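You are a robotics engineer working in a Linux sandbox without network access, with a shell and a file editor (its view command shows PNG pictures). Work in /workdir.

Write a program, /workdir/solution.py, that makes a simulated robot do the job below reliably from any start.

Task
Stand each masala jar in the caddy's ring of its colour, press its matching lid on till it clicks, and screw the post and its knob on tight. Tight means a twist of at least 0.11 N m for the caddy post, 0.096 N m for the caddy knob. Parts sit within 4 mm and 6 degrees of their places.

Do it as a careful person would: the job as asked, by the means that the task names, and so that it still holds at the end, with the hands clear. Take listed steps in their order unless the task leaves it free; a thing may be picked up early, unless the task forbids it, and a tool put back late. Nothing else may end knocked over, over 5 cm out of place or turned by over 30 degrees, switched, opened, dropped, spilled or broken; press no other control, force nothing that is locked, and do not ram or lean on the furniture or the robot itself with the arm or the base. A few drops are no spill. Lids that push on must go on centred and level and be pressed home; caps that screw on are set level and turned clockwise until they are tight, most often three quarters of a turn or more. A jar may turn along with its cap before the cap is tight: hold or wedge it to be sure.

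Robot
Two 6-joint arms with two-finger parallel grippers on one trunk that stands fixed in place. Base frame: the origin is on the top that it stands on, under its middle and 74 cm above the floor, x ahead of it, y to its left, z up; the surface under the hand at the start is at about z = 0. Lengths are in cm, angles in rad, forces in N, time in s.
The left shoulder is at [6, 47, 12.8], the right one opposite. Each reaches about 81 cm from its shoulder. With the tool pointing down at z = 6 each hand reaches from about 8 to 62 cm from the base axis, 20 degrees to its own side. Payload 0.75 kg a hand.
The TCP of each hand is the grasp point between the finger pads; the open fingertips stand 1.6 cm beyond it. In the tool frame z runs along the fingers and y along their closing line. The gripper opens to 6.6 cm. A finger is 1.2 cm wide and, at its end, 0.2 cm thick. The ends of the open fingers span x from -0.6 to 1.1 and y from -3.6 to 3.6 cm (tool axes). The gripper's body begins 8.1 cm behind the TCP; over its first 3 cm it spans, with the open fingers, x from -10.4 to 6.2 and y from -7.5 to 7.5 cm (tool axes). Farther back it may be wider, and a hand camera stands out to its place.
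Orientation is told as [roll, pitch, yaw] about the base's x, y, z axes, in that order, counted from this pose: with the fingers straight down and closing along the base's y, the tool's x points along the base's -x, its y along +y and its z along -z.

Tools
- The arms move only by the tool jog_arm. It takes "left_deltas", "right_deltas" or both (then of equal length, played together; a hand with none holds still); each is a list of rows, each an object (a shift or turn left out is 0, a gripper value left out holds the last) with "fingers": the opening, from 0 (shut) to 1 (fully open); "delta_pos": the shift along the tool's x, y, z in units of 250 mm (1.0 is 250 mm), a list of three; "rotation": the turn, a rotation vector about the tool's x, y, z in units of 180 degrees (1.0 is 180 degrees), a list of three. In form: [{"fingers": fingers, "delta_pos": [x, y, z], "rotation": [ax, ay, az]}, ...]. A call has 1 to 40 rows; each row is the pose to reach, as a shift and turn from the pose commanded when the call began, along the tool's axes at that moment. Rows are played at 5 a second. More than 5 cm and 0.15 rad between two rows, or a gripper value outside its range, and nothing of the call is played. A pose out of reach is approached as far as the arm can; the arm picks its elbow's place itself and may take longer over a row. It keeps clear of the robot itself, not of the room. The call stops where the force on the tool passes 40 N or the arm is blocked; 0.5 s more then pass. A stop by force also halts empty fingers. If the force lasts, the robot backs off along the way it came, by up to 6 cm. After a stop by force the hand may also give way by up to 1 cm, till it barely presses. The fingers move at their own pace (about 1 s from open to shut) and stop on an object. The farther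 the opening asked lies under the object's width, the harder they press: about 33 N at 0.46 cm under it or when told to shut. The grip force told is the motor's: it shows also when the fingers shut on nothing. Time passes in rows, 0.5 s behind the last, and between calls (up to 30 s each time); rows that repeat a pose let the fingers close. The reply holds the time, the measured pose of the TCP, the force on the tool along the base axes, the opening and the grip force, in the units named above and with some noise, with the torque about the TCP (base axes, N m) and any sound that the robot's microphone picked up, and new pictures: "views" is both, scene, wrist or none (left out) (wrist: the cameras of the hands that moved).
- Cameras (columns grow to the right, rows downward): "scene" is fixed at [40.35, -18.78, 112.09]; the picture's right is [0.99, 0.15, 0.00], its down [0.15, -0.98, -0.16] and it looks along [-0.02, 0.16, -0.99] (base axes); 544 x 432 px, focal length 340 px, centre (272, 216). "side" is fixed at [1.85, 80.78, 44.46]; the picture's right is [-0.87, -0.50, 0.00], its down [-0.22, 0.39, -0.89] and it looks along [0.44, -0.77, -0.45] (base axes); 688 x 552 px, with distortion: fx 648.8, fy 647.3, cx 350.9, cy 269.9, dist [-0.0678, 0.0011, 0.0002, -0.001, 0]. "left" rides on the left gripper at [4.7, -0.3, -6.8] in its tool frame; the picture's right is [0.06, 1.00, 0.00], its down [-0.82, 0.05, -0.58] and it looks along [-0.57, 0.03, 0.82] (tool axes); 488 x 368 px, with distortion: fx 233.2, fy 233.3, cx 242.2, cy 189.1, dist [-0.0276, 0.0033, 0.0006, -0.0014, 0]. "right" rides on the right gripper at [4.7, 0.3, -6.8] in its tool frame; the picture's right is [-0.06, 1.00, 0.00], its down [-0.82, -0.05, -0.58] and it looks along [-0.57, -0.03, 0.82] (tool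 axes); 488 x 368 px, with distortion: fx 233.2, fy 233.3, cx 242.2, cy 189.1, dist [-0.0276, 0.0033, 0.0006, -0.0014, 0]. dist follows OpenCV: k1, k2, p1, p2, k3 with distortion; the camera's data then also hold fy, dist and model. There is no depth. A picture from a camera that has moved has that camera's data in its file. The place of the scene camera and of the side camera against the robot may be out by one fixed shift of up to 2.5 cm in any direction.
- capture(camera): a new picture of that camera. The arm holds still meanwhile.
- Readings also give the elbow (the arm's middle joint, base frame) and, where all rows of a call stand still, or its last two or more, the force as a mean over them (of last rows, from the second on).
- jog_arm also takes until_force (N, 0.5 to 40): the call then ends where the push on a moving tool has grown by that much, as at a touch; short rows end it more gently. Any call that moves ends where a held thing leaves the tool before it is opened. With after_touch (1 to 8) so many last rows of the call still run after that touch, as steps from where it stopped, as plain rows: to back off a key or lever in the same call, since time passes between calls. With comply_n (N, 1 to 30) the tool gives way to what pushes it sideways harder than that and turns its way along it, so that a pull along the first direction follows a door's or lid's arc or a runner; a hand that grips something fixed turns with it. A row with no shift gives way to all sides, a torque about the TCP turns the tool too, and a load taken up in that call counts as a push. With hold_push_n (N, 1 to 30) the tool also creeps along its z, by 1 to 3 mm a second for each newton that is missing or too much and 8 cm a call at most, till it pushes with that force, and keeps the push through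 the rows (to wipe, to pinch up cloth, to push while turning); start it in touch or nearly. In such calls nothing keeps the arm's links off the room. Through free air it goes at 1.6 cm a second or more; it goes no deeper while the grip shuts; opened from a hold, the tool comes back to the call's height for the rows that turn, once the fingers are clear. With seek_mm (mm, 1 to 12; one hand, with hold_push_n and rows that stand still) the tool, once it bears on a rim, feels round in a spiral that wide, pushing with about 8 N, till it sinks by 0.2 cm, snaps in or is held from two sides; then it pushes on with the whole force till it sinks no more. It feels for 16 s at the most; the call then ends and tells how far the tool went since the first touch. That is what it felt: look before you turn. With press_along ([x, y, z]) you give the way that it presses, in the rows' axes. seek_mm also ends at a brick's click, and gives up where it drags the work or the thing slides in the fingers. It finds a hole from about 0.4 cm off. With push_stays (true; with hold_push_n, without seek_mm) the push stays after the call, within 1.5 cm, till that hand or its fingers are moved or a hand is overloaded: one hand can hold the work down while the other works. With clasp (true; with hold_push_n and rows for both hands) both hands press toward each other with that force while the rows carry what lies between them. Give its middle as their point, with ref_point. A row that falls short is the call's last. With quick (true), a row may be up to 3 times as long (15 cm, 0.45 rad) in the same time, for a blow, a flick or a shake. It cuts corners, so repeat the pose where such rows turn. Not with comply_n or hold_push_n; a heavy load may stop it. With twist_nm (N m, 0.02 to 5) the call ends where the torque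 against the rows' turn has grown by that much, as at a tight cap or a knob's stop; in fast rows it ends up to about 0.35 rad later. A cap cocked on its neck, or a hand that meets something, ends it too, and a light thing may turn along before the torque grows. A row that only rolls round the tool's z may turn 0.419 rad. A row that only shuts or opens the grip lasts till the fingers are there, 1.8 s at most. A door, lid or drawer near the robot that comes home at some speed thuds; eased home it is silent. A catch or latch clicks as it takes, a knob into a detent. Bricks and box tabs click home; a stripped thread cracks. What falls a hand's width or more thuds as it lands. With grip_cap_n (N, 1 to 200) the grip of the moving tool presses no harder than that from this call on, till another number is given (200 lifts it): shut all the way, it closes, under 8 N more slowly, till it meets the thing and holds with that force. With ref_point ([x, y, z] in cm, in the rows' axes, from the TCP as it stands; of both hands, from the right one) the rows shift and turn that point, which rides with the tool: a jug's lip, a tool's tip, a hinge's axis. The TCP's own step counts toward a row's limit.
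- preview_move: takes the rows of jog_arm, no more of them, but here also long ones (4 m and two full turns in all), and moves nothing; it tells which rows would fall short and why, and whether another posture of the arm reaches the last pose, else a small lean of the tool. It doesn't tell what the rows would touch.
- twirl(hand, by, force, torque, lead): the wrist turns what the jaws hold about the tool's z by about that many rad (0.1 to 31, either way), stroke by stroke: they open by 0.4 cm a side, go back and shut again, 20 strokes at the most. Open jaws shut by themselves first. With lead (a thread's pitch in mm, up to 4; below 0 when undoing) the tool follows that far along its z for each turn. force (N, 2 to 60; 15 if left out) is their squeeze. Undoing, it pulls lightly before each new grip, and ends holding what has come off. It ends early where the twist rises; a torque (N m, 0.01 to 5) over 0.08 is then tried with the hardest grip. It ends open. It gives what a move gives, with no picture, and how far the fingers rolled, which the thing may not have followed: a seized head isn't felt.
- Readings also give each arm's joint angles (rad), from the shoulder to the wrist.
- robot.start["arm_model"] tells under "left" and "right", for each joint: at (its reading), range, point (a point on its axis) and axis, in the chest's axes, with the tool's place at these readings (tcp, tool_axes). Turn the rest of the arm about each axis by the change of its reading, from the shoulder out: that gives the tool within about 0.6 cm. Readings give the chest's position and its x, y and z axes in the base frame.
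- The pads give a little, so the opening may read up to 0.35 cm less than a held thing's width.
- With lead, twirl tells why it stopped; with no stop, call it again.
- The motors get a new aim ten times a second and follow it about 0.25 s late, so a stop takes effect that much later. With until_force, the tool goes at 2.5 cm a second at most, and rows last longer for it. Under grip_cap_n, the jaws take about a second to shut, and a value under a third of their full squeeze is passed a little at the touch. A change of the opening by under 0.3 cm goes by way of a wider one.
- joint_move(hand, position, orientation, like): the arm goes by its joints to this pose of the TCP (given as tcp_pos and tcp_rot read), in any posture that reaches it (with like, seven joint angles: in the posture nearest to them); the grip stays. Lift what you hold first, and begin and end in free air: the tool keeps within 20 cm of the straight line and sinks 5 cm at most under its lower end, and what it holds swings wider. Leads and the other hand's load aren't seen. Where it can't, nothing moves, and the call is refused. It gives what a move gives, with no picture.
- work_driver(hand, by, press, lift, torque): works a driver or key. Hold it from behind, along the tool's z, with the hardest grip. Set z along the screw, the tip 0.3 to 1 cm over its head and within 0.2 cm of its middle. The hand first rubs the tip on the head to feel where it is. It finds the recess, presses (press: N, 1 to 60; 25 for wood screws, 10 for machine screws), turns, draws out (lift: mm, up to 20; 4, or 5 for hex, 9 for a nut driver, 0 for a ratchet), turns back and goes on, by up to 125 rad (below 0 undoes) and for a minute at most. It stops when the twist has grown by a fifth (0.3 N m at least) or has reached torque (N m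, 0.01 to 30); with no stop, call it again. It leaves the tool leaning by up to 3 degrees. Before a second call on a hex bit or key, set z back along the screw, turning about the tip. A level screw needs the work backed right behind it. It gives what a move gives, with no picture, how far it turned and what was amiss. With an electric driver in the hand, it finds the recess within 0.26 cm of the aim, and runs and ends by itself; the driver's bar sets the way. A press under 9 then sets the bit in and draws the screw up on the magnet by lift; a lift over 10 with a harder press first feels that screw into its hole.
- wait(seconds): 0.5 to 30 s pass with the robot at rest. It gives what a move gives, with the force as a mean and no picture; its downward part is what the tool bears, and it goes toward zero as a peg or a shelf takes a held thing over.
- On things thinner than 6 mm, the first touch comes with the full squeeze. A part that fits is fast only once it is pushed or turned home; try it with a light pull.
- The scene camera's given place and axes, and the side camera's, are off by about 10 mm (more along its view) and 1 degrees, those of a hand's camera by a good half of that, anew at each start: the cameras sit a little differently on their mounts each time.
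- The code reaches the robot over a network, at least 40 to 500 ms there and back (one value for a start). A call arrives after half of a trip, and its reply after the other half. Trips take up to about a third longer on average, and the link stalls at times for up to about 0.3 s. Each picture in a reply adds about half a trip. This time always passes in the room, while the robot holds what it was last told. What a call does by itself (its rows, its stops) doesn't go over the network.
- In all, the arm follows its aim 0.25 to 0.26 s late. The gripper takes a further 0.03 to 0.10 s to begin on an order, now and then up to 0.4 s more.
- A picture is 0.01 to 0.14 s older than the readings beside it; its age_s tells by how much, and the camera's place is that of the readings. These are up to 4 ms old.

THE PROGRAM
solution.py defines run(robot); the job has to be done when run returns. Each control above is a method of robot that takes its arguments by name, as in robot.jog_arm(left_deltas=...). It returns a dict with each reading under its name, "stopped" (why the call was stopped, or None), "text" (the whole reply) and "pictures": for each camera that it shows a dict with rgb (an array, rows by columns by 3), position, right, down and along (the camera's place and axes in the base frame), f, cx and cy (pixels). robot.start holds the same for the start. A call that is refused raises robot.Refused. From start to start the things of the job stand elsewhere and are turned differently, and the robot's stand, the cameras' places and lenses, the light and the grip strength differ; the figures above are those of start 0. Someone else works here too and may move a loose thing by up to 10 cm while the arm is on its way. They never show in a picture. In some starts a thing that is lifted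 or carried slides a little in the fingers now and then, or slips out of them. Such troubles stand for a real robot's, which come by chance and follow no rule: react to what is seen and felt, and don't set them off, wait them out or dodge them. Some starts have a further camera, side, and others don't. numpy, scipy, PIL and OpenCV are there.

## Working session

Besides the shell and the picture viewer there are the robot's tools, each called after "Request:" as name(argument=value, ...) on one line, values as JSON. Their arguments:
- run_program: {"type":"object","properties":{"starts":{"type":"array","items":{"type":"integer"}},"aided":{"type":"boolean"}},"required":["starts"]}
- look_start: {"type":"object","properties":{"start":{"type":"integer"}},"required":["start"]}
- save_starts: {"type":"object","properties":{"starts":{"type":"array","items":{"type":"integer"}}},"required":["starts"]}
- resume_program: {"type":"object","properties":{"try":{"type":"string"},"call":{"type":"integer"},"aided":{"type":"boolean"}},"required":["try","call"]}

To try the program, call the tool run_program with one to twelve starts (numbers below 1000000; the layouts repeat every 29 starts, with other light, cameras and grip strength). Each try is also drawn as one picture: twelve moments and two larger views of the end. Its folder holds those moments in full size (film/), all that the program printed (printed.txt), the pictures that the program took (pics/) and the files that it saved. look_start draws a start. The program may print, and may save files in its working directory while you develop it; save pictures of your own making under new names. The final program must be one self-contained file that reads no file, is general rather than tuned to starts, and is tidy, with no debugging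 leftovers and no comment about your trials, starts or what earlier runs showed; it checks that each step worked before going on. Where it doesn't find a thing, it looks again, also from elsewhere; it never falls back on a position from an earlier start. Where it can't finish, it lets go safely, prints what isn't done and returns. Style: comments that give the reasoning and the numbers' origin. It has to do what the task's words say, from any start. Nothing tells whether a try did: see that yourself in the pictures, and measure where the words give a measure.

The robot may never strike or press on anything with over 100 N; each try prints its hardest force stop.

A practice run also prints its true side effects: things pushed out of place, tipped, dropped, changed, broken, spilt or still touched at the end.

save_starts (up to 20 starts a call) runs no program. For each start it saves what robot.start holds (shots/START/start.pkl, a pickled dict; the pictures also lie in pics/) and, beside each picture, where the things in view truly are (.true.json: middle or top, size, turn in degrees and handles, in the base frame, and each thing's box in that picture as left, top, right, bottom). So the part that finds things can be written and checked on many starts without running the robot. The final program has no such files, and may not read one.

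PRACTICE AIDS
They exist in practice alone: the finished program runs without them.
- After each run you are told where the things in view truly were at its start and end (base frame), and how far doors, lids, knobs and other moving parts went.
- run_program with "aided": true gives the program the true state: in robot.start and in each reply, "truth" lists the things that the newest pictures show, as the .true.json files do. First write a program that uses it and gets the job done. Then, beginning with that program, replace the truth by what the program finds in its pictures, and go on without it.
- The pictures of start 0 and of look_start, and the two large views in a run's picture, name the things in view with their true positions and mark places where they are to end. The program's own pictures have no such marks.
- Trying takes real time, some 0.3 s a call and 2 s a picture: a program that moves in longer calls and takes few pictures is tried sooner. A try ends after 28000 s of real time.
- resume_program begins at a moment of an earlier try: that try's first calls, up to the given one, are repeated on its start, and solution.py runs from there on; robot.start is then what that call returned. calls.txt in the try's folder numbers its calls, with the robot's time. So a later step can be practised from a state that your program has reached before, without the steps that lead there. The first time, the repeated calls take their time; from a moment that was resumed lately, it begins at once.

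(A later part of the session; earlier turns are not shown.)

```bash
cd /workdir; sed -n 1,370p src/g_job.py
```

```text
# ---------------------------------------------------------------- looking for things

# Poses from which an arm's camera covers its half of the table: bearing from the shoulder (toward
# the middle), distance, height, turn and lean of the tool.  The elbow stays clear of the walls.
OVERVIEW = [(1.2, 38, 30, -1.2, -0.4), (0.2, 43, 30, -1.6, -0.4), (0.3, 29, 30, -2, -0.4), (0.2, 28, 30, 0, -0.2),
            (0.2, 47, 26, 0, 0), (0, 38, 30, 1.2, -0.4), (-0.2, 28, 30, 2, -0.4), (0.8, 33, 30, 1.6, -0.4)]

RISES = (0, 2, 4, 6, 9, 13)   # what a way may begin or end with, to get over things

# For each shape: the height of its seat above what it is mounted on (caddy, jar, caddy, post),
# how far above the seat it first touches, the height of its foot when carried over the caddy,
# and the shape that takes it.
SEATS = {JAR: (1.2, 1.6, 9.8, RING), LID: (5.9, 0.5, 12.2, JAR),
         POST: (1.79, 1.3, 14.3, HUB), KNOB: (10.5, 1.05, 16.0, POST)}
THREADS = {POST: 0.33, KNOB: 0.57}   # how far they sink while they are turned, at 1 mm a turn
TIGHT = 0.24   # N m: twice what the task asks, as the reading is in doubt by 0.05 and more


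class Job:
    def __init__(self, robot):
        self.robot, self.bench = robot, None
        self.arms = [Arm(robot, side) for side in SHOULDER]

    def get_ready(self):
        """Find the caddy, calibrate each arm on it and find the parts."""
        _, place, axes = max((search_caddy(View(self.robot.start["pictures"][camera]), np.array([36, 0, 0]), 21)
                              for camera in ("left", "right", "scene")), key=lambda found: found[0])
        self.arms[1].swing(*self.parking(self.arms[1]))
        for count, arm in enumerate(self.arms * 3):
            place, axes = self.calibrate(arm, place, axes)
            arm.swing(*self.parking(arm))
            arm.parked = True
            if count > 0 and self.align():
                break
        else:
            raise Trouble("the two arms do not agree on where the caddy is")
        self.bench = Bench(self.arms[0].caddy[0])
        finds = []
        for nudge in (0, 1):   # a part that is not known could be knocked over
            if any(part.place is None for part in self.bench.parts):
                left, right = (self.overview(arm, nudge) for arm in self.arms)
                self.bench.wall = find_wall(left + right, self.bench.middle) - 0.5
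                finds += self.finds(self.arms[0], left) + self.finds(self.arms[1], right)
                self.allot(finds, self.bench.parts)

    def align(self):
        """An arm alone cannot tell the offset of its first joint.  The caddy lies where the two
        arms' distances meet; they must then agree on its turn, or it was moved meanwhile."""
        left, right = (apart(arm.caddy[0], arm.shoulder) for arm in self.arms)
        x, y, _ = SHOULDER["left"]
        across = (right ** 2 - left ** 2) / (4 * y)
        place = np.array([x + np.sqrt(max(left ** 2 - (y - across) ** 2, 0)), across, 0])
        offsets = [bearing(place - arm.shoulder) - bearing(arm.caddy[0] - arm.shoulder) for arm in self.arms]
        turns = [about_z(offset) @ arm.caddy[1] for offset, arm in zip(offsets, self.arms)]
        if np.abs(offsets).max() > 0.1 or abs(bearing(turns[0].T @ turns[1][:, 0])) > 0.03:
            return False
        for arm, offset, axes in zip(self.arms, offsets, turns):
            arm.offsets[0] += offset
            arm.caddy = place + arm.caddy[0] * UP, axes
        return True

    @staticmethod
    def calibrate(arm, place, axes):
        """Calibrate an arm; if that fails, look for the caddy anew, from elsewhere each time."""
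        for twist in (0.4, -0.4, None):
            try:
                arm.calibrate(place, axes)
                return arm.caddy
            except Trouble as trouble:
                if twist is None:
                    raise
                print(f"Looking for the caddy again: {trouble}.")
            arm.offsets, arm.mount = np.zeros(6), arm.given_mount
            yaw = bearing([36, 0, 0] - arm.shoulder)
            view = arm.swing(arm.shoulder * [1, 1, 0] + 42 * heading(yaw) + 28 * UP, tool_axes(yaw + twist, 0.2), look=True)
            _, place, axes = search_caddy(view, np.array([36, 0, 0]), 24)

    def overview(self, arm, nudge=0.0):
        """Views that cover this arm's half of the table."""
        self.use(arm)
        inward, views = -np.sign(arm.shoulder[1]), []
        for direction, distance, height, twist, lean in OVERVIEW:
            yaw = inward * (direction + 0.2 * nudge)
            pose = arm.within_reach(arm.shoulder * [1, 1, 0] + (distance + 5 * nudge) * heading(yaw) + height * UP,
                                    tool_axes(yaw + inward * twist, lean))
            views.append(arm.swing(*pose, look=True) if views else self.travel(arm, *pose, fingers=OPEN, look=True))
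        return views

    def half(self, arm):
        """Two corners of the layer in which things lie on this arm's half of the table."""
        inward = -np.sign(arm.shoulder[1])
        sides = sorted([8 * inward, self.bench.middle[1] - 63 * inward])
        return np.array([3, sides[0], 0.5]), np.array([self.bench.wall, sides[1], 4])

    def finds(self, arm, views):
        """What stands on this arm's half of the table: score, shape, place and colour misses."""
        for view, (shape, place, axes) in itertools.product(views, self.mounted(arm)):
            view.mask(shape.hull(place, axes))
        return [(score, shape, place, colour_misses(views, arm.white, shape, place))
                for score, shape, place in scan(views, list(SEATS), *self.half(arm))
                if score > 0.45 and self.bench.is_table(place)]

    def allot(self, finds, parts):
        """Share out the finds among the parts by shape and colour, each find once."""
        finds = [find for find in finds
                 if not any(other[0] > find[0] and apart(other[2], find[2]) < 3 for other in finds)]
        costs = np.zeros((len(parts), len(finds) + len(parts)))   # a part may also stay unfound
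        for i, part in enumerate(parts):
            for j, (score, shape, place, misses) in enumerate(finds):
                miss = misses[COLOURS.index(part.colour)] if part.colour else 0
                fits = shape is part.shape and part.is_like(misses)
                stayed = part.place is not None and apart(part.place, place) < 2
                costs[i, j] = 0.5 * miss - score - 0.2 * stayed + 0.12 * part.blanks_at(place) if fits else 1
        for i, j in zip(*linear_sum_assignment(costs)):
            if j < len(finds):
                parts[i].place, parts[i].axes = finds[j][2], LEVEL

    def locate(self, arm, views, part, low, high):
        """Find a part that may have fallen, also onto other things; tells whether it shows."""
        shape, hidden = part.shape, self.hiding(self.mounted(arm)[1:])
        guesses = rummage(views, shape, part.colour, low, high, self.bench.sunk) + [(self.goal_of(arm, part), LEVEL)]
        fits = [fit_outline(views, shape.outline, *guess, [0.3, 0.3, 0.3, 0.1, 0.1, 0.1], hidden=hidden)
                for guess in guesses]
        for fit in sorted(fits, key=lambda fit: -fit.support * fit.count * 0.8 ** part.blanks_at(fit.place)):
            if (fit.support > 0.55 + 0.1 * part.blanks_at(fit.place) and fit.count > 25 * shape.radius + 6 * shape.height
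                    and self.bench.sunk(shape, fit.place, fit.axes[:, 2]) < 0.6
                    and part.is_like(colour_misses(views, arm.white, shape, fit.place, fit.axes))):
                part.place, part.axes = fit.place, tipped(fit.axes[:, 2]) if tilt(fit.axes) > 0.1 else LEVEL
                part.fast = shape in THREADS and np.linalg.norm(fit.place - self.goal_of(arm, part)) < 0.8
                return True
        return False

    def search(self, part):
        """Look for a part: from three sides round its last place, then over the whole table, and
        if need be a second time from other poses."""
        last = self.bench.middle if part.place is None else part.place * [1, 1, 0]
        arms = sorted(self.arms, key=lambda arm: apart(arm.shoulder, last))
        part.lost = part.fast = False
        self.use(arms[0])
        views = [self.look_over(arms[0], last, attempt, fingers=OPEN) for attempt in range(3)]
        part.place = None
        if self.locate(arms[0], views, part, last - [13, 13, 0], last + 13):
            return
        for nudge, arm in itertools.product((0, 1), arms):
            views = self.overview(arm, nudge)
            self.allot(self.finds(arm, views), [p for p in self.bench.parts if p.seat is None and (
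                p.place is None or p.stands and p.place[1] * arm.shoulder[1] > 0)])
            if part.place is not None or self.locate(arm, views, part, *self.half(arm)):
                return
        raise Trouble(f"the {part.name} is not to be seen")

    def spot(self, arm, part, view):
        """Measure a part in a close view.  One that stands on the table may have been moved by 13 cm."""
        if part.fast:
            guesses = [self.goal_of(arm, part) + 0.2 * UP] * self.measure_caddy(arm, view)
        elif part.stands:
            others = [p.place for p in self.bench.parts if p is not part and p.place is not None]
            guesses = [place for score, _, place in scan([view], [part.shape], part.place - 13, part.place + 13)[:6]
                       if score > 0.35 and self.bench.is_table(place) and all(apart(place, p) > 2.5 for p in others)]
            guesses.sort(key=lambda place: apart(place, part.place) > 1.5)
        else:
            guesses = [part.place]
        for place in guesses:
            fit = self.refit(arm, part, view, place, 0.5)
            if fit.support > 0.5 and part.is_like(colour_misses([view], arm.white, part.shape, fit.place, fit.axes)):
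                part.place, part.axes = fit.place, tipped(fit.axes[:, 2])
                return True
        return False

    def refit(self, arm, part, view, place, doubt):
        """Fit a part to a view, near a place."""
        swing = 0 if part.stands or part.fast else 0.05
        return fit_outline([view], part.shape.outline, place, part.axes, [doubt, doubt, doubt / 2, swing, swing, swing],
                           (8, 6, 5, 4, 3, 2, 2), None if part.stands else self.hiding(self.mounted(arm)[1:]))

    def mounted(self, arm, caddy=None):
        """Shape, place and axes of the caddy's pieces and all that stands in it, as this arm measures them."""
        place, axes = caddy or arm.caddy
        pieces = [(PLATE, np.zeros(3)), (HUB, PLATE.height * UP)] + [(RING, ring + PLATE.height * UP) for ring in RINGS]
        pieces += [(part.shape, part.seat) for part in self.bench.parts if part.seat is not None]
        return [(shape, place + axes @ seat, axes) for shape, seat in pieces]

    @staticmethod
    def hiding(things):
        """A test of which points some things hide from an eye."""
        def hidden(eye, points):
            covered = np.zeros(len(points), bool)
            for shape, place, axes in things:
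                covered |= shape.blocks(axes.T @ (eye - place), (points - place) @ axes, 0.1)
            return covered
        return hidden

    def fit_caddy(self, arm, view, place, axes, in_front):
        """Fit the caddy, with all that is mounted in it, to a view."""
        things, outline = self.mounted(arm, (place, axes)), []
        for own in things:
            points, tangents = own[0].outline(axes.T @ (view.eye - own[1]), 0.4)
            points = own[1] + points @ axes.T
            shown = ~self.hiding([thing for thing in [*things[1:], *in_front] if thing is not own])(view.eye, points)
            outline.append(np.hstack([(points[shown] - place) @ axes, tangents[shown]]))
        outline = np.hsplit(np.vstack(outline), 2)
        return fit_outline([view], lambda eye: outline, place, axes, [0.4, 0.4, 0.2, 0, 0, 0.03], WIDE)

    def measure_caddy(self, arm, view, in_front=()):
        """Find the caddy in a view, where it was or within 12 cm of there; tells whether it shows."""
        tops = [RING_TOP if self.bench.part(JAR, colour).seat is None else SEATS[JAR][0] + JAR.height
                for colour in COLOURS]
        maps = colour_maps(view)
        if arm.load:
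            in_front = [(arm.load.shape, view.tcp + view.tool @ arm.foot, view.tool @ arm.load_axes)]

        def guesses():
            yield arm.caddy
            _, place, axes = search_caddy(view, arm.caddy[0], 12, tops)
            for shift in [np.zeros(3), *(0.6 * heading(k * np.pi / 3) for k in range(6))]:
                yield place + shift, axes

        for guess in guesses():
            fit = self.fit_caddy(arm, view, *guess, in_front)
            # Its outline is the same every 45 degrees, so the colours have to agree as well.
            colours = ring_score(view, maps, np.tile(fit.place, (8, 1)),
                                 turn(np.arange(8)[:, None] * np.pi / 4 * UP) @ fit.axes, tops)
            if fit.support > 0.48 and fit.count > 30 and colours.argmax() == 0:
                self.caddy_at(arm, fit.place, fit.axes)
                return True
        return False

    def caddy_at(self, arm, place, axes):
        """Note the caddy's pose.  The other arm keeps its own measure unless the caddy was moved."""
        for other in self.arms:
            if other is arm or apart(other.caddy[0], place) > 0.8 or abs(bearing(other.caddy[1].T @ axes[:, 0])) > 0.04:
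                other.caddy = place, axes
        self.bench.caddy = place
        for part in self.bench.parts:
            if part.seat is not None:
                part.place = place + axes @ part.seat

    def look_over(self, arm, place, attempt, **options):
        """A view of a place from well above it; each attempt looks from another side."""
        yaw = bearing(place - arm.shoulder) + (0, 0.9, -0.9)[attempt % 3]
        return self.travel(arm, *self.roomy(arm, place * [1, 1, 0] - 5 * heading(yaw) + 25 * UP, tool_axes(yaw)),
                           look=True, **options)

    def find_caddy(self, arm):
        if not any(self.measure_caddy(arm, self.look_over(arm, arm.caddy[0], attempt)) for attempt in range(3)):
            raise Trouble("the caddy is not to be seen")

    def measure_load(self, arm, view, first=False):
        """See how the part sits in the fingers now.  It may have slid or swung between the pads,
        but it stays midway between them and square to them."""
        shape = arm.load.shape
        if not arm.holds:
            raise Trouble(f"the {arm.load.name} is not in the fingers, which read {arm.opening} cm")
        own, hidden = arm.own_view(), self.hiding(self.mounted(arm)[1:])
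        pinch = shape.pinch * UP   # the fit runs in the tool frame, about the pinched point

        def fit(outline, start, slid, swung, slack, windows=WIDE):
            def centred(eye):
                points, tangents = outline(eye + pinch)
                return points - pinch, tangents

            return fit_outline([own], centred, start.place - slid * view.tool[2], about_y(swung) @ start.axes,
                               [slack[0], 0.02, slack[1], slack[2] / 5, slack[2], 0], windows,
                               lambda eye, points: hidden(view.eye, view.tcp + points @ view.tool.T))

        last = Fit(arm.foot + arm.load_axes @ pinch, arm.load_axes)
        slides = sorted(np.arange(-1, shape.height - shape.pinch + 0.3, 0.5), key=abs)
        if shape in THREADS:
            # The knob's round outline shows no swing; the post's foot does, but not over the hub's rim.
            best = max((fit(shape.sharp_outline, last, slid, 0, (0.07 if first else 0.02, 0.3, 0)) for slid in slides),
                       key=lambda found: found.support)
            if first and shape is POST:
                best = max((fit(shape.outline, best, 0, swung, (0.1, 0.1, 0.05), WIDE[3:]) for swung in (0, -0.1, 0.1)),
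                           key=lambda found: found.support)
        else:
            best = fit(shape.outline, last, 0, 0, (0.01, 0.01, 0.003), (2, 2))
            needed = best.support + (0 if first else 0.1)   # a pose that was measured is not given up lightly
            for swung, slid in itertools.product((0, -0.15, 0.15), slides):
                if best.support < 0.75 or first and swung == slid == 0:
                    moved = fit(shape.outline, last, slid, swung, (0.3, 0.3, 0.1))
                    if moved.support > max(needed, best.support):
                        best = moved
        if best.support < 0.4:
            raise Trouble(f"the {arm.load.name} does not show in the fingers as it should")
        arm.foot, arm.load_axes = best.place - best.axes @ pinch, best.axes
        return shape, view.tcp + view.tool @ arm.foot, view.tool @ arm.load_axes

    # ------------------------------------------------------------ moving

    @staticmethod
    def parking(arm):
        return arm.shoulder * [1, 1, 0] + [30, 0, 23], tool_axes(0)

    def use(self, arm):
        """Get the other arm out of this one's way (both, for None)."""
        for other in self.arms:
            if other is not arm and not other.parked:
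                self.travel(other, *self.parking(other))
            other.parked = other is not arm

    def park(self):
        self.use(None)

    def roomy(self, arm, tcp, axes):
        """The pose nearest to this one that is within reach and has 2 cm of room."""
        poses = [arm.within_reach(tcp + shift, axes)
                 for shift in np.mgrid[-9:10:3, -9:10:3, 0:7:3].reshape(3, -1).T]
        room = self.bench.arm_room(arm, poses, OPEN, None)
        return poses[np.argmax(np.minimum(room, 2) - [0.05 * np.linalg.norm(pose[0] - tcp) for pose in poses])]

    def travel(self, arm, tcp, axes, **options):
        """Go up, across and down, by the least detour that leaves 2 cm of room."""
        ends = [arm.to_true(*arm.aim), (tcp, axes)]

        def raised(end, by):
            return arm.within_reach(end[0] + by * UP, end[1]) if by else end

        best = (np.inf,)
        for detour in sorted(itertools.product(RISES, RISES, (0, 6, 12)), key=sum):
            if best[0] <= 0.03 * sum(detour):
                break
            first, last = map(raised, ends, detour)
            route = [first, *arm.arc(first, last, detour[2])]
            # 2.5 cm of doubt cover the gaps between rows and the places known only roughly.
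            room = self.bench.arm_room(arm, route, OPEN, arm.load, 2.5, arm.load_points()).min()
            best = min(best, (max(2 - room, 0) + 0.03 * sum(detour), detour, route), key=lambda choice: choice[0])
        _, detour, route = best
        up, down = ([raised(end, by / 2)] if by > 5 else [] for end, by in zip(ends, detour))
        # The arm follows late and cuts corners, so it stays a row longer in each.
        return arm.move(*up, route[0], *route, route[-1], *down, (tcp, axes), **options)

    @staticmethod
    def upright(arm, axes):
        """The tool axes nearest to these in which the held part stands upright."""
        return turn(np.cross(axes @ arm.load_axes[:, 2], UP)) @ axes

    # ------------------------------------------------------------ picking up and putting down

    def seat_of(self, part):
        """Where the part's foot belongs, in the caddy's frame."""
        base = self.bench.base(part)
        below = base.seat if base else RINGS[COLOURS.index(part.colour)] if part.colour else np.zeros(3)
        return below + SEATS[part.shape][0] * UP

    def goal_of(self, arm, part):
        return arm.caddy[0] + arm.caddy[1] @ self.seat_of(part)

    def seat_grips(self, arm, part):
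        goal = self.goal_of(arm, part)
        if part.shape not in THREADS:
            costs, yaws = grips(self.bench, arm, part, goal, SEATS[part.shape][2] - 1.5 - goal[2])
            return costs + 100 * (LEANS > 0.6), yaws
        costs, yaws = grips(self.bench, arm, part, goal, 3)   # the spare reach is needed for rolling
        return costs + 40 * np.abs(LEANS), yaws   # a leaning wrist is bad at screwing

    def plan(self, part):
        """The arm, lean and two yaws for the part's next trip, and the waiting spot if it has to
        change hands or grip on the way.  A part keeps its lean from one end of a trip to the other."""
        if part.fast:   # it only has to be gripped again where it is
            _, arm, k, yaws = min(((costs.min(), arm, costs.argmin(), yaws) for arm in self.arms
                                   for costs, yaws in [self.seat_grips(arm, part)]), key=lambda plan: plan[0])
            return arm, LEANS[k], yaws[k], yaws[k], None
        spot = self.bench.free_spot(part)
        picks, seats, waits = ([find(arm) for arm in self.arms] for find in (
            lambda arm: grips(self.bench, arm, part, part.place, 6, part.axes),
            lambda arm: self.seat_grips(arm, part), lambda arm: grips(self.bench, arm, part, spot, 6)))
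        second_trip = 2 + min((wait[0] + seat[0]).min() for wait, seat in zip(waits, seats))
        plans = []
```

```bash
cd /workdir; sed -n 371,740p src/g_job.py
```

```text
        for arm, pick, seat, wait in zip(self.arms, picks, seats, waits):
            for end, extra, place in [(seat, 0, None), (wait, second_trip, spot)]:
                costs = pick[0] + end[0] + extra
                k = costs.argmin()
                plans.append((costs[k], arm, LEANS[k], pick[1][k], end[1][k], place))
        best = min(plans, key=lambda plan: plan[0])
        if best[0] > 30:
            part.lost = True   # perhaps it was seen wrongly
            raise Trouble(f"no hand can get at the {part.name} and its seat")
        return best[1:]

    def pick(self, arm, part, hold):
        """Grip a part; hold is the tool's axes against it.  Returns False if it is not as planned for."""
        shape, planned, point = part.shape, part.place, pinch_point(part.shape)
        tcp, axes = look_pose(shape, part.place, part.axes @ hold, part.axes)
        view = self.travel(arm, *arm.within_reach(tcp, axes), fingers=OPEN, look=True)
        if not self.spot(arm, part, view):
            view = self.travel(arm, *self.roomy(arm, tcp + 10 * UP - 4 * axes[:, 2], axes), look=True)
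            if not self.spot(arm, part, view):
                part.miss(planned)
            return False
        if apart(part.place, planned) > 3:
            return False
        axes, over = part.axes @ hold, headroom(shape, part.axes)
        arm.move(arm.within_reach(*grip_pose(shape, part.place + (over + 1.5) * UP, axes, part.axes)),
                 fingers=gape(shape.width))
        fit = self.refit(arm, part, arm.steer(point, part.pinch + over * UP, axes, look=True), part.place, 0.2)
        if fit.support < 0.4:
            return False
        part.place, part.axes = fit.place, tipped(fit.axes[:, 2])
        arm.centre(point, part.pinch, axes, 0.3)
        arm.steer(point, part.pinch + 0.6 * UP, axes)
        arm.steer(point, part.pinch, axes)
        if arm.at(point)[2] > part.pinch[2] + 0.2:
            arm.steer(point, part.pinch, axes)
        arm.centre(point, part.pinch, axes, 0.15, 2)
        self.grip(arm, part)
        return True

    @staticmethod
    def grip(arm, part):
        arm.move(fingers=0)
        if abs(arm.opening - part.shape.width) > 0.4:
            part.miss(part.place)
            raise Trouble(f"the fingers shut to {arm.opening} cm, which is not the {part.name}'s width")
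        tcp, axes = arm.pose
        arm.load, arm.clicked = part, False
        arm.foot, arm.load_axes, part.axes = axes.T @ (part.place - tcp) * [1, 0, 1], axes.T @ part.axes, LEVEL

    def let_go(self, arm):
        """Open, draw the fingers clear of the part and look at it."""
        part, shape = arm.load, arm.load.shape
        part.place = arm.at(arm.foot)
        threaded = shape in THREADS   # their height shows best from between the fingers
        close = arm.move(fingers=gape(shape.width), look=threaded)
        arm.load = None
        _, (tcp, axes) = way = arm.rise(shape.height - shape.pinch + 2.5)
        return arm.move(*way, arm.within_reach(tcp - 4 * axes[:, 2], axes), look=not threaded) or close

    def put_down(self, arm, spot, axes):
        """Stand the held part on the table."""
        part = arm.load
        view = self.travel(arm, spot + 3 * UP - axes @ arm.foot, axes, look=True)
        try:
            self.measure_load(arm, view, first=True)
        except Trouble:   # a part that shows badly is set down as it was gripped
            if not arm.holds:
                raise
        axes = self.upright(arm, axes)
        for gap in (1.0, 0.2, -0.15):
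            arm.steer(arm.foot, arm.at(arm.foot) * [1, 1, 0] + gap * UP, axes)
        self.spot(arm, part, self.let_go(arm))

    # ------------------------------------------------------------ mounting

    def base_of(self, arm, part):
        """The mounted thing that takes the part, and all the others that may hide it."""
        shape, things = SEATS[part.shape][3], self.mounted(arm)[1:]
        base = min((thing for thing in things if thing[0] is shape), key=lambda t: apart(t[1], self.goal_of(arm, part)))
        return base, [thing for thing in things if thing is not base]

    def vantage(self, arm, axes):
        """Where to stop with the load so that the camera sees most of what takes it, and from close by."""
        (shape, place, _), others = self.base_of(arm, arm.load)
        over = place * [1, 1, 0] + SEATS[arm.load.shape][2] * UP - axes @ arm.foot
        poses = [arm.within_reach(over + shift, axes) for shift in np.mgrid[-8:9:2, -8:9:2, 0:1].reshape(3, -1).T]
        rooms = self.bench.arm_room(arm, poses, arm.opening, arm.load, 0, arm.load_points())
        own, scores = arm.own_view(), []
        for (tcp, _), room in zip(poses, rooms):
            eye = tcp + axes @ arm.mount[0]
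            points = shape.outline(eye - place, 0.5)[0]
            points = place + points[points[:, 2] > 0.7 * min(shape.height, 9) - 1.5]   # its upper part counts
            load = arm.load.shape, tcp + axes @ arm.foot, axes @ arm.load_axes
            shown = (sample(own.clear, own.project((points - tcp) @ axes)) > 0.5) & ~self.hiding([load, *others])(eye, points)
            scores.append(shown.mean() - 0.02 * apart(tcp, over) - 0.02 * apart(eye, place) - max(1.5 - room, 0))
        for _ in range(arm.load.troubles):   # a new attempt looks from elsewhere
            taken = poses[np.argmax(scores)][0]
            scores = [score - 0.3 * (apart(tcp, taken) < 5) for score, (tcp, _) in zip(scores, poses)]
        return poses[np.argmax(scores)]

    def bring_over(self, arm, axes):
        """Carry the held part to just above its seat; returns the seat's place and the tool's axes."""
        part = arm.load
        _, entry, carried, _ = SEATS[part.shape]
        planned = self.goal_of(arm, part)
        view = self.travel(arm, *self.vantage(arm, axes), look=True)
        load = self.measure_load(arm, view, first=True)
        if not self.measure_caddy(arm, view):
            self.find_caddy(arm)
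            raise Trouble("the caddy did not show where it was")
        if apart(self.goal_of(arm, part), planned) > 2.5:
            raise Trouble("the caddy has been moved")
        # Jars have 2 mm of play in their rings, so what takes the part is measured by itself.
        (shape, place, _), others = self.base_of(arm, part)
        fit = fit_outline([view], shape.outline, place, LEVEL, [0.2, 0.2, 0.03, 0, 0, 0],
                          (8, 6, 4, 3, 2, 2), self.hiding([*others, load]))
        goal = self.goal_of(arm, part) + (fit.place - place) * [1, 1, 0] * (fit.support > 0.45)
        seat, axes = arm.caddy[1].T @ (goal - arm.caddy[0]), self.upright(arm, axes)
        arm.move(*(arm.within_reach(goal * [1, 1, 0] + height * UP - axes @ arm.foot, axes)
                   for height in np.linspace(carried, goal[2] + entry + 2, 4)[[0, 0, 1, 2, 3]]))
        for _ in range(3):   # once more if the part has slid on the way down
            foot, view = arm.foot, arm.steer(arm.foot, goal + (entry + 1.1) * UP, axes, look=True)
            # The calibration shifts by up to 4 mm with the posture; the caddy round the load shows by how much.
            fit = self.fit_caddy(arm, view, *arm.caddy, [self.measure_load(arm, view)])
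            if fit.support > 0.45:
                goal = fit.place + fit.axes @ seat
            axes = self.upright(arm, axes)
            if np.linalg.norm(arm.foot - foot) < 0.3:
                break
        arm.steer(arm.foot, goal + (entry + 0.4) * UP, axes)
        arm.centre(arm.foot, goal, axes, 0.06 if part.shape in THREADS else 0.1)
        return goal, axes

    @staticmethod
    def bear_down(arm, over, axes, floor, push=5):
        """Lower the held part in steps of about 4 N till it bears the push, or has passed the floor.
        Each step mends the sideways drift of the one before."""
        for _ in range(7):
            if arm.push < push and arm.at(arm.foot)[2] > floor:
                arm.steer(arm.foot, np.r_[over[:2], arm.at(arm.foot)[2] - 0.5], axes)

    def stand_jar(self, arm, goal, axes):
        """Lower the jar into its ring; if it meets the rim, lift it and try 1.5 mm to each side."""
        for k in range(5):
            over = goal + 0.15 * (k > 0) * heading(bearing(arm.shoulder - goal) + k * np.pi / 2)
            if k:
                arm.steer(arm.foot, over + (SEATS[JAR][1] + 0.4) * UP, axes)
            self.bear_down(arm, over, axes, goal[2] + 0.15, 7)
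            if arm.at(arm.foot)[2] < goal[2] + 0.5:
                return
        raise Trouble(f"the {arm.load.name} rests on its ring's rim")

    def press_lid(self, arm, goal, axes):
        """Press in steps of 2 to 4 N till the click is heard, which takes up to 20 N."""
        arm.steer(arm.foot, goal + 0.15 * UP, axes)
        for _ in range(14):
            if not arm.clicked and arm.push < 26:
                arm.steer(arm.foot, np.r_[goal[:2], arm.at(arm.foot)[2] - 0.5], axes)
        if not arm.clicked:
            raise Trouble(f"the {arm.load.name} did not click")
        arm.load.fast = True

    def find_thread(self, arm, goal, axes):
        """Lower the part onto its stud.  The hole is found within 1 mm only; a part that rests on
        the stud's tip slides in when it is turned to and fro under a light push."""
        sunk = goal[2] + (SEATS[arm.load.shape][1] + THREADS[arm.load.shape]) / 2   # between tip and thread
        for k in range(18):
            over = goal + 0.06 * np.sqrt(k) * heading(2.4 * k)   # a sunflower spiral, out to 2.5 mm
            arm.centre(arm.foot, over, axes, 0.06, 1)
            self.bear_down(arm, over, axes, sunk)
            if arm.at(arm.foot)[2] < sunk:
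                self.bear_down(arm, arm.at(arm.foot), axes, goal[2] - 0.3)
                # It may just have slid in the fingers, and would fall over when they open.
                _, foot, _ = self.measure_load(arm, arm.move(look=True))
                if foot[2] < sunk and apart(foot, goal) < 0.4 and arm.push > 2:
                    arm.load.fast = True
                    return axes
                break
            axes = about_z(-arm.roll(arm.foot, axes, 0.5 if k % 2 else -0.5)) @ axes
        raise Trouble(f"the {arm.load.name} did not find its stud")

    @staticmethod
    def turn_room(arm, point, axes, sense):
        """How far the hand can roll about a point of its frame, clockwise (1) or back (-1)."""
        aim, aim_axes = arm.to_true(*arm.aim)
        pivot, sag, angle = aim + aim_axes @ point, aim_axes @ axes.T, 0.0
        while angle < 5:
            turned = sag @ about_z(-sense * (angle + 0.1)) @ axes
            pose = pivot - turned @ point, turned
            if arm.stretch(*pose) > 0.2 or sense * inverse(arm.side, *pose)[5] > 2.5:
                break
            angle += 0.1
        return angle

    @staticmethod
    def draw_in(arm, axes):
        """A leaning wrist drags the caddy about with every stroke.  If an upright one cannot reach
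        the held part, rather slide the caddy nearer once; a centimetre or two will do."""
        foot = arm.at(arm.foot)
        short = arm.stretch(*grip_pose(arm.load.shape, foot + 0.4 * UP, FINGERS_DOWN))
        if short > 0:
            arm.centre(arm.foot, foot - (short + 0.5) * heading(bearing(foot - arm.shoulder)), axes, 0.2)

    def regrip(self, arm, goal):
        """Open, roll back, see where the part stands and grip it again, with the wrist upright."""
        part, shape, point = arm.load, arm.load.shape, pinch_point(arm.load.shape)
        part.place = arm.at(arm.foot)
        part.place[2] = goal[2] + np.clip(part.place[2] - goal[2], 0.1, THREADS[shape] - 0.1)
        arm.move(fingers=gape(shape.width))
        arm.load, axes = None, tool_axes(bearing(arm.pose[1][:, 1]) - np.pi / 2)
        pinch = (shape.pinch + 0.4) * UP   # the freed hand sags, and its pads must not miss the knob's head
        axes = about_z(-arm.roll(point, axes, -self.turn_room(arm, point, axes, -1),
                                 (arm.at(point) - part.place - pinch)[2])) @ axes
        fit = fit_close(arm.steer(point, part.place + pinch, axes, look=True), shape, part.place)
        if fit.support < 0.25:
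            raise Trouble(f"the {part.name} does not stand on its stud")
        if fit.support > 0.4:
            part.place = fit.place
        self.caddy_at(arm, np.r_[part.place[:2], arm.caddy[0][2]], arm.caddy[1])   # turning drags it a little
        for _ in range(4):
            if abs(arm.at(point) - part.place - pinch)[2] > 0.5 or tilt(-arm.pose[1]) > 0.02:
                arm.steer(point, part.place + pinch, axes)
        arm.centre(point, part.place, axes, 0.08, 3)
        self.grip(arm, part)
        return axes

    def tighten(self, arm, axes):
        """Creep on to the thread's end; returns whether the part is tight, and the tool's axes.

        Over the last half radian the thread's drag grows to 0.17 N m.  At its end the twist jumps
        by 0.25 N m a step, and near 0.45 N m the caddy would turn along although it is pushed down.
        """
        self.bear_down(arm, arm.at(arm.foot), axes, arm.at(arm.foot)[2] - 0.4)
        twists = []
        while len(twists) < 6 or len(twists) < 20 and np.median(twists[-3:]) > 0.05:
            axes = about_z(-arm.roll(arm.foot, axes, 0.03, rest=3)) @ axes
            twists.append(arm.twist)
            if arm.twist > TIGHT:
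                return True, axes
        # The pads may slip first.  On the thin post a weak grip slips early; the knob's twist then
        # finishes it, as that passes through the post's thread as well.
        return sorted(twists)[-4] > (0.09 if arm.load.shape is POST else 0.18), axes

    def screw(self, arm, goal, axes):
        """Turn the part stroke by stroke till its thread begins to drag, then tighten it."""
        part, turned = arm.load, 0
        while turned < 2 * np.pi * THREADS[part.shape] / 0.1 + 25:
            room = self.turn_room(arm, arm.foot, axes, 1)
            angle = arm.roll(arm.foot, axes, room, room / (2 * np.pi) * 0.1, twist_nm=0.09)   # 1 mm of pitch
            drags, turned = angle < room or arm.twist > 0.07, turned + max(angle, 2)
            self.draw_in(arm, about_z(-angle) @ axes)
            axes = self.regrip(arm, goal)
            if drags:
                tight, axes = self.tighten(arm, axes)
                if tight:
                    return
        raise Trouble(f"the {part.name} turns without getting tight")

    def check_seat(self, arm, part, view):
        """Measure the part against the caddy, and count it as mounted if it sits as the task asks."""
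        for attempt in range(3):
            self.measure_caddy(arm, view, [(part.shape, part.place, LEVEL)])
            others = [thing for thing in self.mounted(arm) if thing[0] is RING or apart(thing[1], part.place) > 3]
            fit = fit_outline([view], part.shape.outline, part.place, LEVEL, [0.2, 0.2, 0.2, 0.05, 0.05, 0],
                              (8, 6, 5, 4, 3, 2, 2), self.hiding(others))
            seat = arm.caddy[1].T @ (fit.place - arm.caddy[0])
            miss = seat - self.seat_of(part)
            if fit.support > 0.4 and np.linalg.norm(miss) < 0.4 and tilt(fit.axes) < np.radians(5):
                part.seat = seat - miss[2] * UP   # its height is better known from what it rests on
                return
            if attempt < 2:
                yaw = bearing(part.place - arm.shoulder) + (0.6, -0.6)[attempt]
                pose = look_pose(part.shape, part.place + 2 * UP, tool_axes(yaw, 0.25))
                view = self.travel(arm, *self.roomy(arm, *pose), fingers=OPEN, look=True)
        raise Trouble(f"the {part.name} seems to sit {np.linalg.norm(miss):.1f} cm and "
                      f"{np.degrees(tilt(fit.axes)):.0f} degrees off")

    # ------------------------------------------------------------ the whole job

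    def trip(self, part):
        """Take a part to its seat, or to where the next trip can take it from."""
        if part.place is None or part.lost:
            self.search(part)
        arm, lean, pick_yaw, end_yaw, spot = self.plan(part)
        self.use(arm)
        arm.lean, planned = lean, tool_axes(end_yaw, lean)
        if self.pick(arm, part, tool_axes(pick_yaw, lean)):
            if spot is None:
                self.mount(arm, part, planned)
            else:
                self.put_down(arm, spot, planned)
        arm.lean = None

    def mount(self, arm, part, planned):
        goal, axes = (part.place, planned) if part.fast else self.bring_over(arm, planned)
        if part.shape is JAR:
            self.stand_jar(arm, goal, axes)
        elif part.shape is LID:
            arm.clicked = part.fast
            self.press_lid(arm, goal, axes)
        else:
            self.screw(arm, self.goal_of(arm, part) if part.fast else goal,
                       axes if part.fast else self.find_thread(arm, goal, axes))
        self.check_seat(arm, part, self.let_go(arm))

    def recover(self):
        """After a trip that broke off: get the hand up and empty, with its part set down safely."""
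        for arm in self.arms:
            if arm.lean is None:
                continue
            arm.move()
            part = arm.load
            if arm.holds and not part.fast:
                arm.move(*arm.rise(np.clip(SEATS[part.shape][2] - arm.at(arm.foot)[2], 0, 3)))   # off its seat
                spot = self.bench.free_spot(part)
                yaw = grips(self.bench, arm, part, spot, 6)[1][np.abs(LEANS - arm.lean).argmin()]
                self.put_down(arm, spot, tool_axes(yaw, arm.lean))
            else:
                if part and not part.fast:
                    part.place, part.lost = arm.at(arm.foot), True
                arm.load = None
                arm.move(fingers=gape(arm.opening))
                arm.move(*arm.rise(np.clip(22 - arm.pose[0][2], 0, 7)))
            arm.lean = None

    def assemble(self):
        order, base = self.order(), self.bench.base
        while due := [part for part in order if part.seat is None and part.trips < 16 and part.troubles < 8
                      and (not base(part) or base(part).seat is not None)]:
            # A part that keeps giving trouble waits till the others of its kind are out of its way.
            part = min(due, key=lambda part: (list(SEATS).index(part.shape), part.troubles // 3))
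            part.trips += 1
            try:
                self.recover()
                self.trip(part)
            except Trouble as trouble:
                part.troubles += 1
                print(f"Trying again: {trouble}.")

    def order(self):
        """Jars, lids, post, knob.  The rings that are hardest to reach come first, while a
        leaning hand still has room."""
        place, axes = self.arms[0].caddy
        colours = sorted(COLOURS, key=lambda colour: -min(
            apart(place + axes @ RINGS[COLOURS.index(colour)], shoulder) for shoulder in SHOULDER.values()))
        return ([self.bench.part(shape, colour) for shape in (JAR, LID) for colour in colours]
                + [self.bench.part(POST), self.bench.part(KNOB)])


def run(robot):
    job = Job(robot)
    for step in (job.get_ready, job.assemble, job.recover, job.park):
        try:
            step()
        except Trouble as trouble:
            print(f"Giving up: {trouble}.")
            if step == job.get_ready:
                print("Not done: all of the job.")
                return
    left = [part.name for part in job.bench.parts if part.seat is None]
    print(f"Not done: {', '.join(left)}." if left else "Done: jars, lids, post and knob are in place.")
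```

```bash
cd /workdir; cat dev/watch.py; cat dev/replay.py; cat dev/scr.py; cat dev/dropper.py; ls dev
```

```text
"""Development wrappers: log calls, fits and steps, draw overlays, write checkpoints."""
from harness import *
import sol, traceback
from sol import *
from dv import draw
STATE={}
def log(*a): print(*a,file=STATE['f'],flush=True)
def truth_of(part,p):
    T=[t for t in STATE['rec'].truth or [] if t['name'].endswith(part.shape.name)]
    if not T: return ''
    t=min(T,key=lambda t:apart(np.array(t['centre']),p)); return 'true %s tilt %s'%(t['centre'],t['tilt'])
def install(rec):
    STATE['rec']=rec; STATE['f']=open('detail.txt','w')
    if STATE.get('done'): return
    STATE['done']=True
    fo=sol.fit_outline
    def fit(views,outline,place,axes,slack,*a,**k):
        f=fo(views,outline,place,axes,slack,*a,**k); who=sys._getframe(1).f_code.co_name
        if who=='locate': STATE.setdefault('fits',[]).append(f)
        if who not in('match_rings','match_fingers','fit','<genexpr>','locate'):
            n=STATE['rec'].n; log('  [%d] fit %s: d %s turn %s sup %.2f n %d sd %s'%(n,who,f.place-place,np.degrees(turn_vector(f.axes@np.array(axes).T)),f.support,f.count,(10*f.spread[:3])))
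            v=views[0]; P=f.place+outline(f.axes.T@(v.eye-f.place))[0]@f.axes.T
            key=(n,id(v.rgb)); im=STATE['im'] if STATE.get('key')==key else None
            im=draw(v,P,2,(0,255,255) if who!='fit_caddy' else (255,255,0),im); STATE['key'],STATE['im']=key,im
            os.makedirs('ov',exist_ok=True); cv2.imwrite('ov/%03d.jpg'%n,im)
        return f
    sol.fit_outline=fit
    st=sol.Arm.steer
    def steer(self,point,goal,axes,**k):
        r=st(self,point,goal,axes,**k); m=self.at(point)-goal
        if m[2]<-50: m[2]+=99
        u=heading(bearing(goal-self.shoulder)); h=[l for l in self.reply['text'].split('\n') if 'heard' in l]
        log('  [%d] steer r %.2f t %.2f z %.2f ang %.3f F %s'%(STATE['rec'].n,m@u,m@np.cross(UP,u),m[2],np.linalg.norm(turn_vector(axes@self.pose[1].T)),self.reply[self.side+'_force']),*h)
        return r
    sol.Arm.steer=steer
    def wrapm(name):
        f=getattr(sol.Job,name)
        def g(self,*a,**k):
            rec=STATE['rec']; rec.tag=name
            log('[%d t=%s] %s'%(rec.n,max(x.reply['t'] for x in self.arms),name),*[getattr(x,'name',getattr(x,'side','')) for x in a])
            if name=='trip': pickle.dump(self,open('state_%d.pkl'%rec.n,'wb'))
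            try: r=f(self,*a,**k)
            except Trouble as e:
                log('  TROUBLE in',name,e); raise
            if name=='plan': log('  plan',r[0].side,'lean %.2f yaws %.2f %.2f'%r[1:4],'from',a[0].place,'wait',r[4])
            if name=='pick' and r: log('  width',a[0].opening,'grip',a[0].reply[a[0].side+'_grip_force'])
            if name=='find_thread': log('  on stud z %.2f'%(a[0].at(a[0].foot)[2]-a[1][2]))
            if name=='check_seat': log('  seat off',a[1].seat-self.seat_of(a[1]),'tilt %.1f'%np.degrees(tilt(a[1].axes)),truth_of(a[1],a[1].place))
            return r
        setattr(sol.Job,name,g)
    bo=sol.Job.bring_over
    def bring(self,arm,*a,**k):
        r=bo(self,arm,*a,**k); T=STATE['rec'].truth or []; sh=arm.load.shape
        c=[t for t in T if 'caddy' in t['name']]
        if sh is LID and c:
            g=np.array(c[0]['centre'])+(r[0]-arm.caddy[0]); lid=min([t for t in T if t['name'].endswith('lid')] or c,key=lambda t:apart(np.array(t['centre']),g)); jar=min([t for t in T if t['name'].endswith('jar')] or c,key=lambda t:apart(np.array(t['centre']),g))
            e=[x for x in STATE['seen'] if x[0]==arm.side][-1]
            log('  true lid-jar',np.array(lid['centre'])-jar['centre'],'thought',e[1]-r[0],'tilt',lid['tilt'])
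        return r
    sol.Job.bring_over=bring
    ml=sol.Job.measure_load; STATE['seen']=[]
    def mload(self,arm,*a,**k):
        f0,a0=arm.foot,arm.load_axes
        r=ml(self,arm,*a,**k); STATE['seen'].append((arm.side,r[1])); n=STATE['rec'].n; v=a[0]
        log('  [%d] load: d %s turn %s'%(n,arm.foot-f0,np.degrees(turn_vector(arm.load_axes@a0.T))),'foot',arm.foot,'at',r[1])
        im=draw(v,r[1]+r[0].outline(r[2].T@(v.eye-r[1]))[0]@r[2].T,2,(255,0,255)); STATE['key'],STATE['im']=(n,id(v.rgb)),im
        os.makedirs('ov',exist_ok=True); cv2.imwrite('ov/%03d.jpg'%n,im)
        return r
    sol.Job.measure_load=mload
    lc=sol.Job.locate
    def locate(self,arm,views,part,low,high):
        STATE['fits']=[]; t0=time.time(); r=lc(self,arm,views,part,low,high); n=STATE['rec'].n
        log('  [%d] locate %s %s %.1fs'%(n,part.name,r,time.time()-t0),' '.join('%.2f/%d'%(f.support,f.count) for f in STATE['fits']))
        f=max(STATE['fits'],key=lambda f:f.support); pl,ax=(part.place,part.axes) if r else (f.place,f.axes); mid=pl+ax[:,2]*part.shape.height/2
        log('     middle',mid,'tilt %.0f'%np.degrees(tilt(ax)),truth_of(part,mid))
        os.makedirs('ov',exist_ok=True); cv2.imwrite('ov/%03d_loc.jpg'%n,np.hstack([draw(v,pl+part.shape.outline(ax.T@(v.eye-pl))[0]@ax.T,1,(0,255,255) if r else (0,0,255)) for v in views[:4]]))
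        return r
    sol.Job.locate=locate
    rg=sol.Job.regrip
    def regrip(self,arm,goal):
        p=arm.load; log('  stroke end: tw %.3f z %.2f'%(arm.twist,arm.at(arm.foot)[2]-goal[2]),arm.reply['stopped']); r=rg(self,arm,goal); log('  regrip z %.2f width %.2f foot %s'%(p.place[2]-goal[2],arm.opening,arm.foot),[(t['centre'],t['yaw']) for t in STATE['rec'].truth or [] if 'caddy' in t['name']]); return r
    sol.Job.regrip=regrip
    rl=sol.Arm.roll
    def roll(self,point,axes,angle,*a,**k):
        r=rl(self,point,axes,angle,*a,**k)
        if self.load: log('  [%d] roll %.2f of %.2f tw %.3f'%(STATE['rec'].n,r,angle,self.twist))
        return r
    sol.Arm.roll=roll
    for n in ('trip','plan','pick','put_down','bring_over','stand_jar','press_lid','find_thread','screw','check_seat','search','recover','find_caddy'):
        if hasattr(sol.Job,n): wrapm(n)
sol.Shape.__reduce__=lambda s:(shape_named,(s.name,))
def shape_named(n): return getattr(sol,n.upper())
def resume(robot,run,n):
    rec,job=restore(robot,run,n); job.robot=rec
    for a in job.arms: a.robot=rec; a.clicked=False; a.picture=getattr(a,"picture",None)
    for a in job.arms: a.lean=getattr(a,'lean',None)
    job.bench.wall=getattr(job.bench,"wall",74.)
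    for p in job.bench.parts: p.fast=getattr(p,'fast',False); p.troubles=getattr(p,"troubles",0); p.blanks=getattr(p,"blanks",[]); p.lost=getattr(p,'lost',False); p.trips=getattr(p,'trips',0)
    install(rec); return rec,job
"""Replay logged replies through the current code, trip by trip."""
from harness import *
import glob,re,sol
from sol import *
import watch
class Stop(Exception): pass
class Fake:
    class Refused(Exception): pass
    def __init__(s,L,n): s.L={e['n']:e for e in L}; s.n=n; s.start=s.L[n]; s.truth=None
    def jog_arm(s,**kw):
        s.n+=1; e=s.L[s.n]
        if ('views' in kw)!=('views' in e['kw']): raise Stop('diverged')
        s.truth=e.get('truth') or s.truth; return e
def trips(run,pat):
    L=load(run)
    for l in open('/workdir/runs/%s/detail.txt'%run):
        m=re.match(r'\[(\d+) t=.*\] trip (.*)',l)
        if m and re.search(pat,m[2]):
            n=int(m[1]); job=pickle.load(open('/workdir/runs/%s/state_%d.pkl'%(run,n),'rb')); f=Fake(L,n); job.robot=f
            for a in job.arms: a.robot=f
            yield n,job,f,next(p for p in job.bench.parts if p.name==m[2].strip())
"""the screwing phase of a run in brief"""
import sys,re
for r in sys.argv[1:]:
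    print('==',r); on=False; line=''
    for l in open('/workdir/runs/%s/detail.txt'%r):
        if re.search(r'trip (post|knob)',l): on=True
        if not on: continue
        if 'plan ' in l and 'lean' in l or 'TROUBLE' in l or 'on stud' in l or ' grip ' in l: print(line+l.rstrip()[:110]); line=''
        elif '] roll' in l: m=re.search(r'roll (\S+) of (\S+) tw (\S+)',l); line+=(' %s'%m[3] if m[2] in('0.07','0.04','0.03') else ' [%s/%s %s]'%m.groups())
        elif 'regrip z' in l: m=re.search(r'z (\S+) width (\S+) foot \[(.*?)\] (.*)',l); print(line,'z',m[1],'w',m[2],'fz',m[3].split()[2][:4],m[4].replace(', 1.5]',']')); line=''
        elif 'seat off' in l: print(line,l.strip()); line=''
"""Development only: let parts fall at random moments, to try the recovery."""
from watch import *
import random
def arm_drops(rec,seed,share=1.0,only=None,where=(0.6,0.2,0.2)):
    rnd=random.Random(seed); S=dict(call=None,done=set())
    gr=sol.Job.grip
    def grip(arm,part):
        gr(arm,part); S['call']=None
        if not part.fast and part.name not in S['done'] and (only is None or part.shape.name in only) and rnd.random()<share:
            S['call']=rnd.choices([0,1,2],where)[0]; S['part']=part; S['done'].add(part.name); S['arm']=arm
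    sol.Job.grip=staticmethod(grip)
    raw=rec.__getattr__('jog_arm')
    def jog(**kw):
        if S['call'] is None or S['arm'].load is None: return raw(**kw)
        if S['call']>0: S['call']-=1; return raw(**kw)
        S['call']=None; key=[k for k in kw if k.endswith('deltas')][0]; rows=kw[key]; k=rnd.randrange(len(rows))
        rows=[dict(r) for r in (rows+rows[-1:])[:k+2]]
        for r in rows[k:]: r['fingers']=min((S['part'].shape.width+1)/OPEN,1)
        arm=S['arm']; p0,a0=arm.aim; p,a=p0+a0@np.array(rows[-1]['delta_pos'])*25,a0@turn(np.array(rows[-1]['rotation'])*np.pi)
        arm.reply=r=dict(raw(**{key:rows})); p1,a1=arm.reading()
        r2=raw(**{key:[{'delta_pos':(a.T@(p1-p)/25).tolist(),'rotation':(turn_vector(a.T@a1)/np.pi).tolist()}]*2})
        arm.reply=r2; r[arm.side+'_width']=0.0; S['w']=arm.opening; r['stopped']='the held thing left the tool (injected)'
        S['arm'].reply=r; log('  DROP',S['part'].name,'row',k,'of',len(kw[key]),'at',S['arm'].at(S['arm'].foot),'width',S['arm'].opening)
        return r
    rec.jog_arm=jog
__pycache__
build.sh
cal1.py
cal2.py
cal3.py
cal4.py
cover.py
cover2.py
cover3.py
driver.py
dropper.py
dry.py
dv.py
e.sh
ed.py
exp.py
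fing.py
fing2.py
harness.py
hist.py
lag.py
lag2.py
lay.py
lib0.py
mont.py
prev_exp.py
rect.py
replay.py
scr.py
show.sh
sol.py
t1.py
t10.py
t11.py
t12.py
t13.py
t14.py
t15.py
t16.py
t17.py
t18.py
t19.py
t2.py
t20.py
t21.py
t22.py
t23.py
t24.py
t25.py
t26.py
t3.py
t30.py
t31.py
t32.py
t33.py
t34.py
t35.py
t36.py
t37.py
t38.py
t39.py
t4.py
t40.py
t5.py
t6.py
t7.py
t8.py
t9.py
up.py
vis0.py
watch.py
x_twist.py
```

```bash
cd /workdir; grep -n -B12 -A3 "did not show" runs/039_start114/detail.txt | cut -c1-220 | head -60; cat runs/039_start114/printed.txt | tail -10
```

```text
267-[195 t=364.0] bring_over left 
268-  [196] load: d [ 0.023 -0.017 -0.   ] turn [-0.005  0.127  0.   ] foot [ 1.014 -0.017  2.926] at [43.574 -2.594 12.001]
269-  [196] fit fit_caddy: d [0.131 0.019 0.057] turn [ 0.    -0.     0.027] sup 0.63 n 118 sd [0.072 0.091 0.094]
270-  [196] fit fit_caddy: d [ 0.183  0.258 -0.237] turn [ 0.     0.    -0.187] sup 0.13 n 35 sd [0.135 0.077 0.295]
271-  [196] fit fit_caddy: d [-0.348  0.224 -0.013] turn [ 0.     0.    -0.587] sup 0.14 n 36 sd [0.163 0.071 0.287]
272-  [196] fit fit_caddy: d [ 0.322  0.268 -0.126] turn [-0.    -0.     0.576] sup 0.16 n 43 sd [0.18  0.069 0.318]
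273-  [196] fit fit_caddy: d [-0.238 -0.154 -0.453] turn [ 0.    -0.     2.672] sup 0.14 n 36 sd [0.145 0.083 0.273]
274-  [196] fit fit_caddy: d [ 0.045  0.062 -0.064] turn [0.    0.    0.808] sup 0.13 n 33 sd [0.165 0.101 0.275]
275-  [196] fit fit_caddy: d [-0.489 -0.235  0.062] turn [-0.    -0.    -0.859] sup 0.11 n 28 sd [0.255 0.14  0.481]
276-  [196] fit fit_caddy: d [-0.516 -0.236  0.583] turn [-0.    -0.    -0.592] sup 0.10 n 26 sd [0.234 0.159 0.334]
277-[196 t=369.0] find_caddy left
278-  [197] fit fit_caddy: d [ 0.027 -0.079  0.139] turn [ 0.    -0.     0.095] sup 0.78 n 245 sd [0.049 0.049 0.14 ]
279:  TROUBLE in bring_over the caddy did not show where it was
280:  TROUBLE in trip the caddy did not show where it was
281-[197 t=372.6] recover
282-[199 t=374.6] put_down left  
283-  [200] load: d [-0.019  0.009  0.025] turn [-0.369 -0.975  0.   ] foot [ 0.995 -0.008  2.951] at [17.303 -0.518  3.22 ]
Trying again: the caddy did not show where it was.
Done: jars, lids, post and knob are in place.
```

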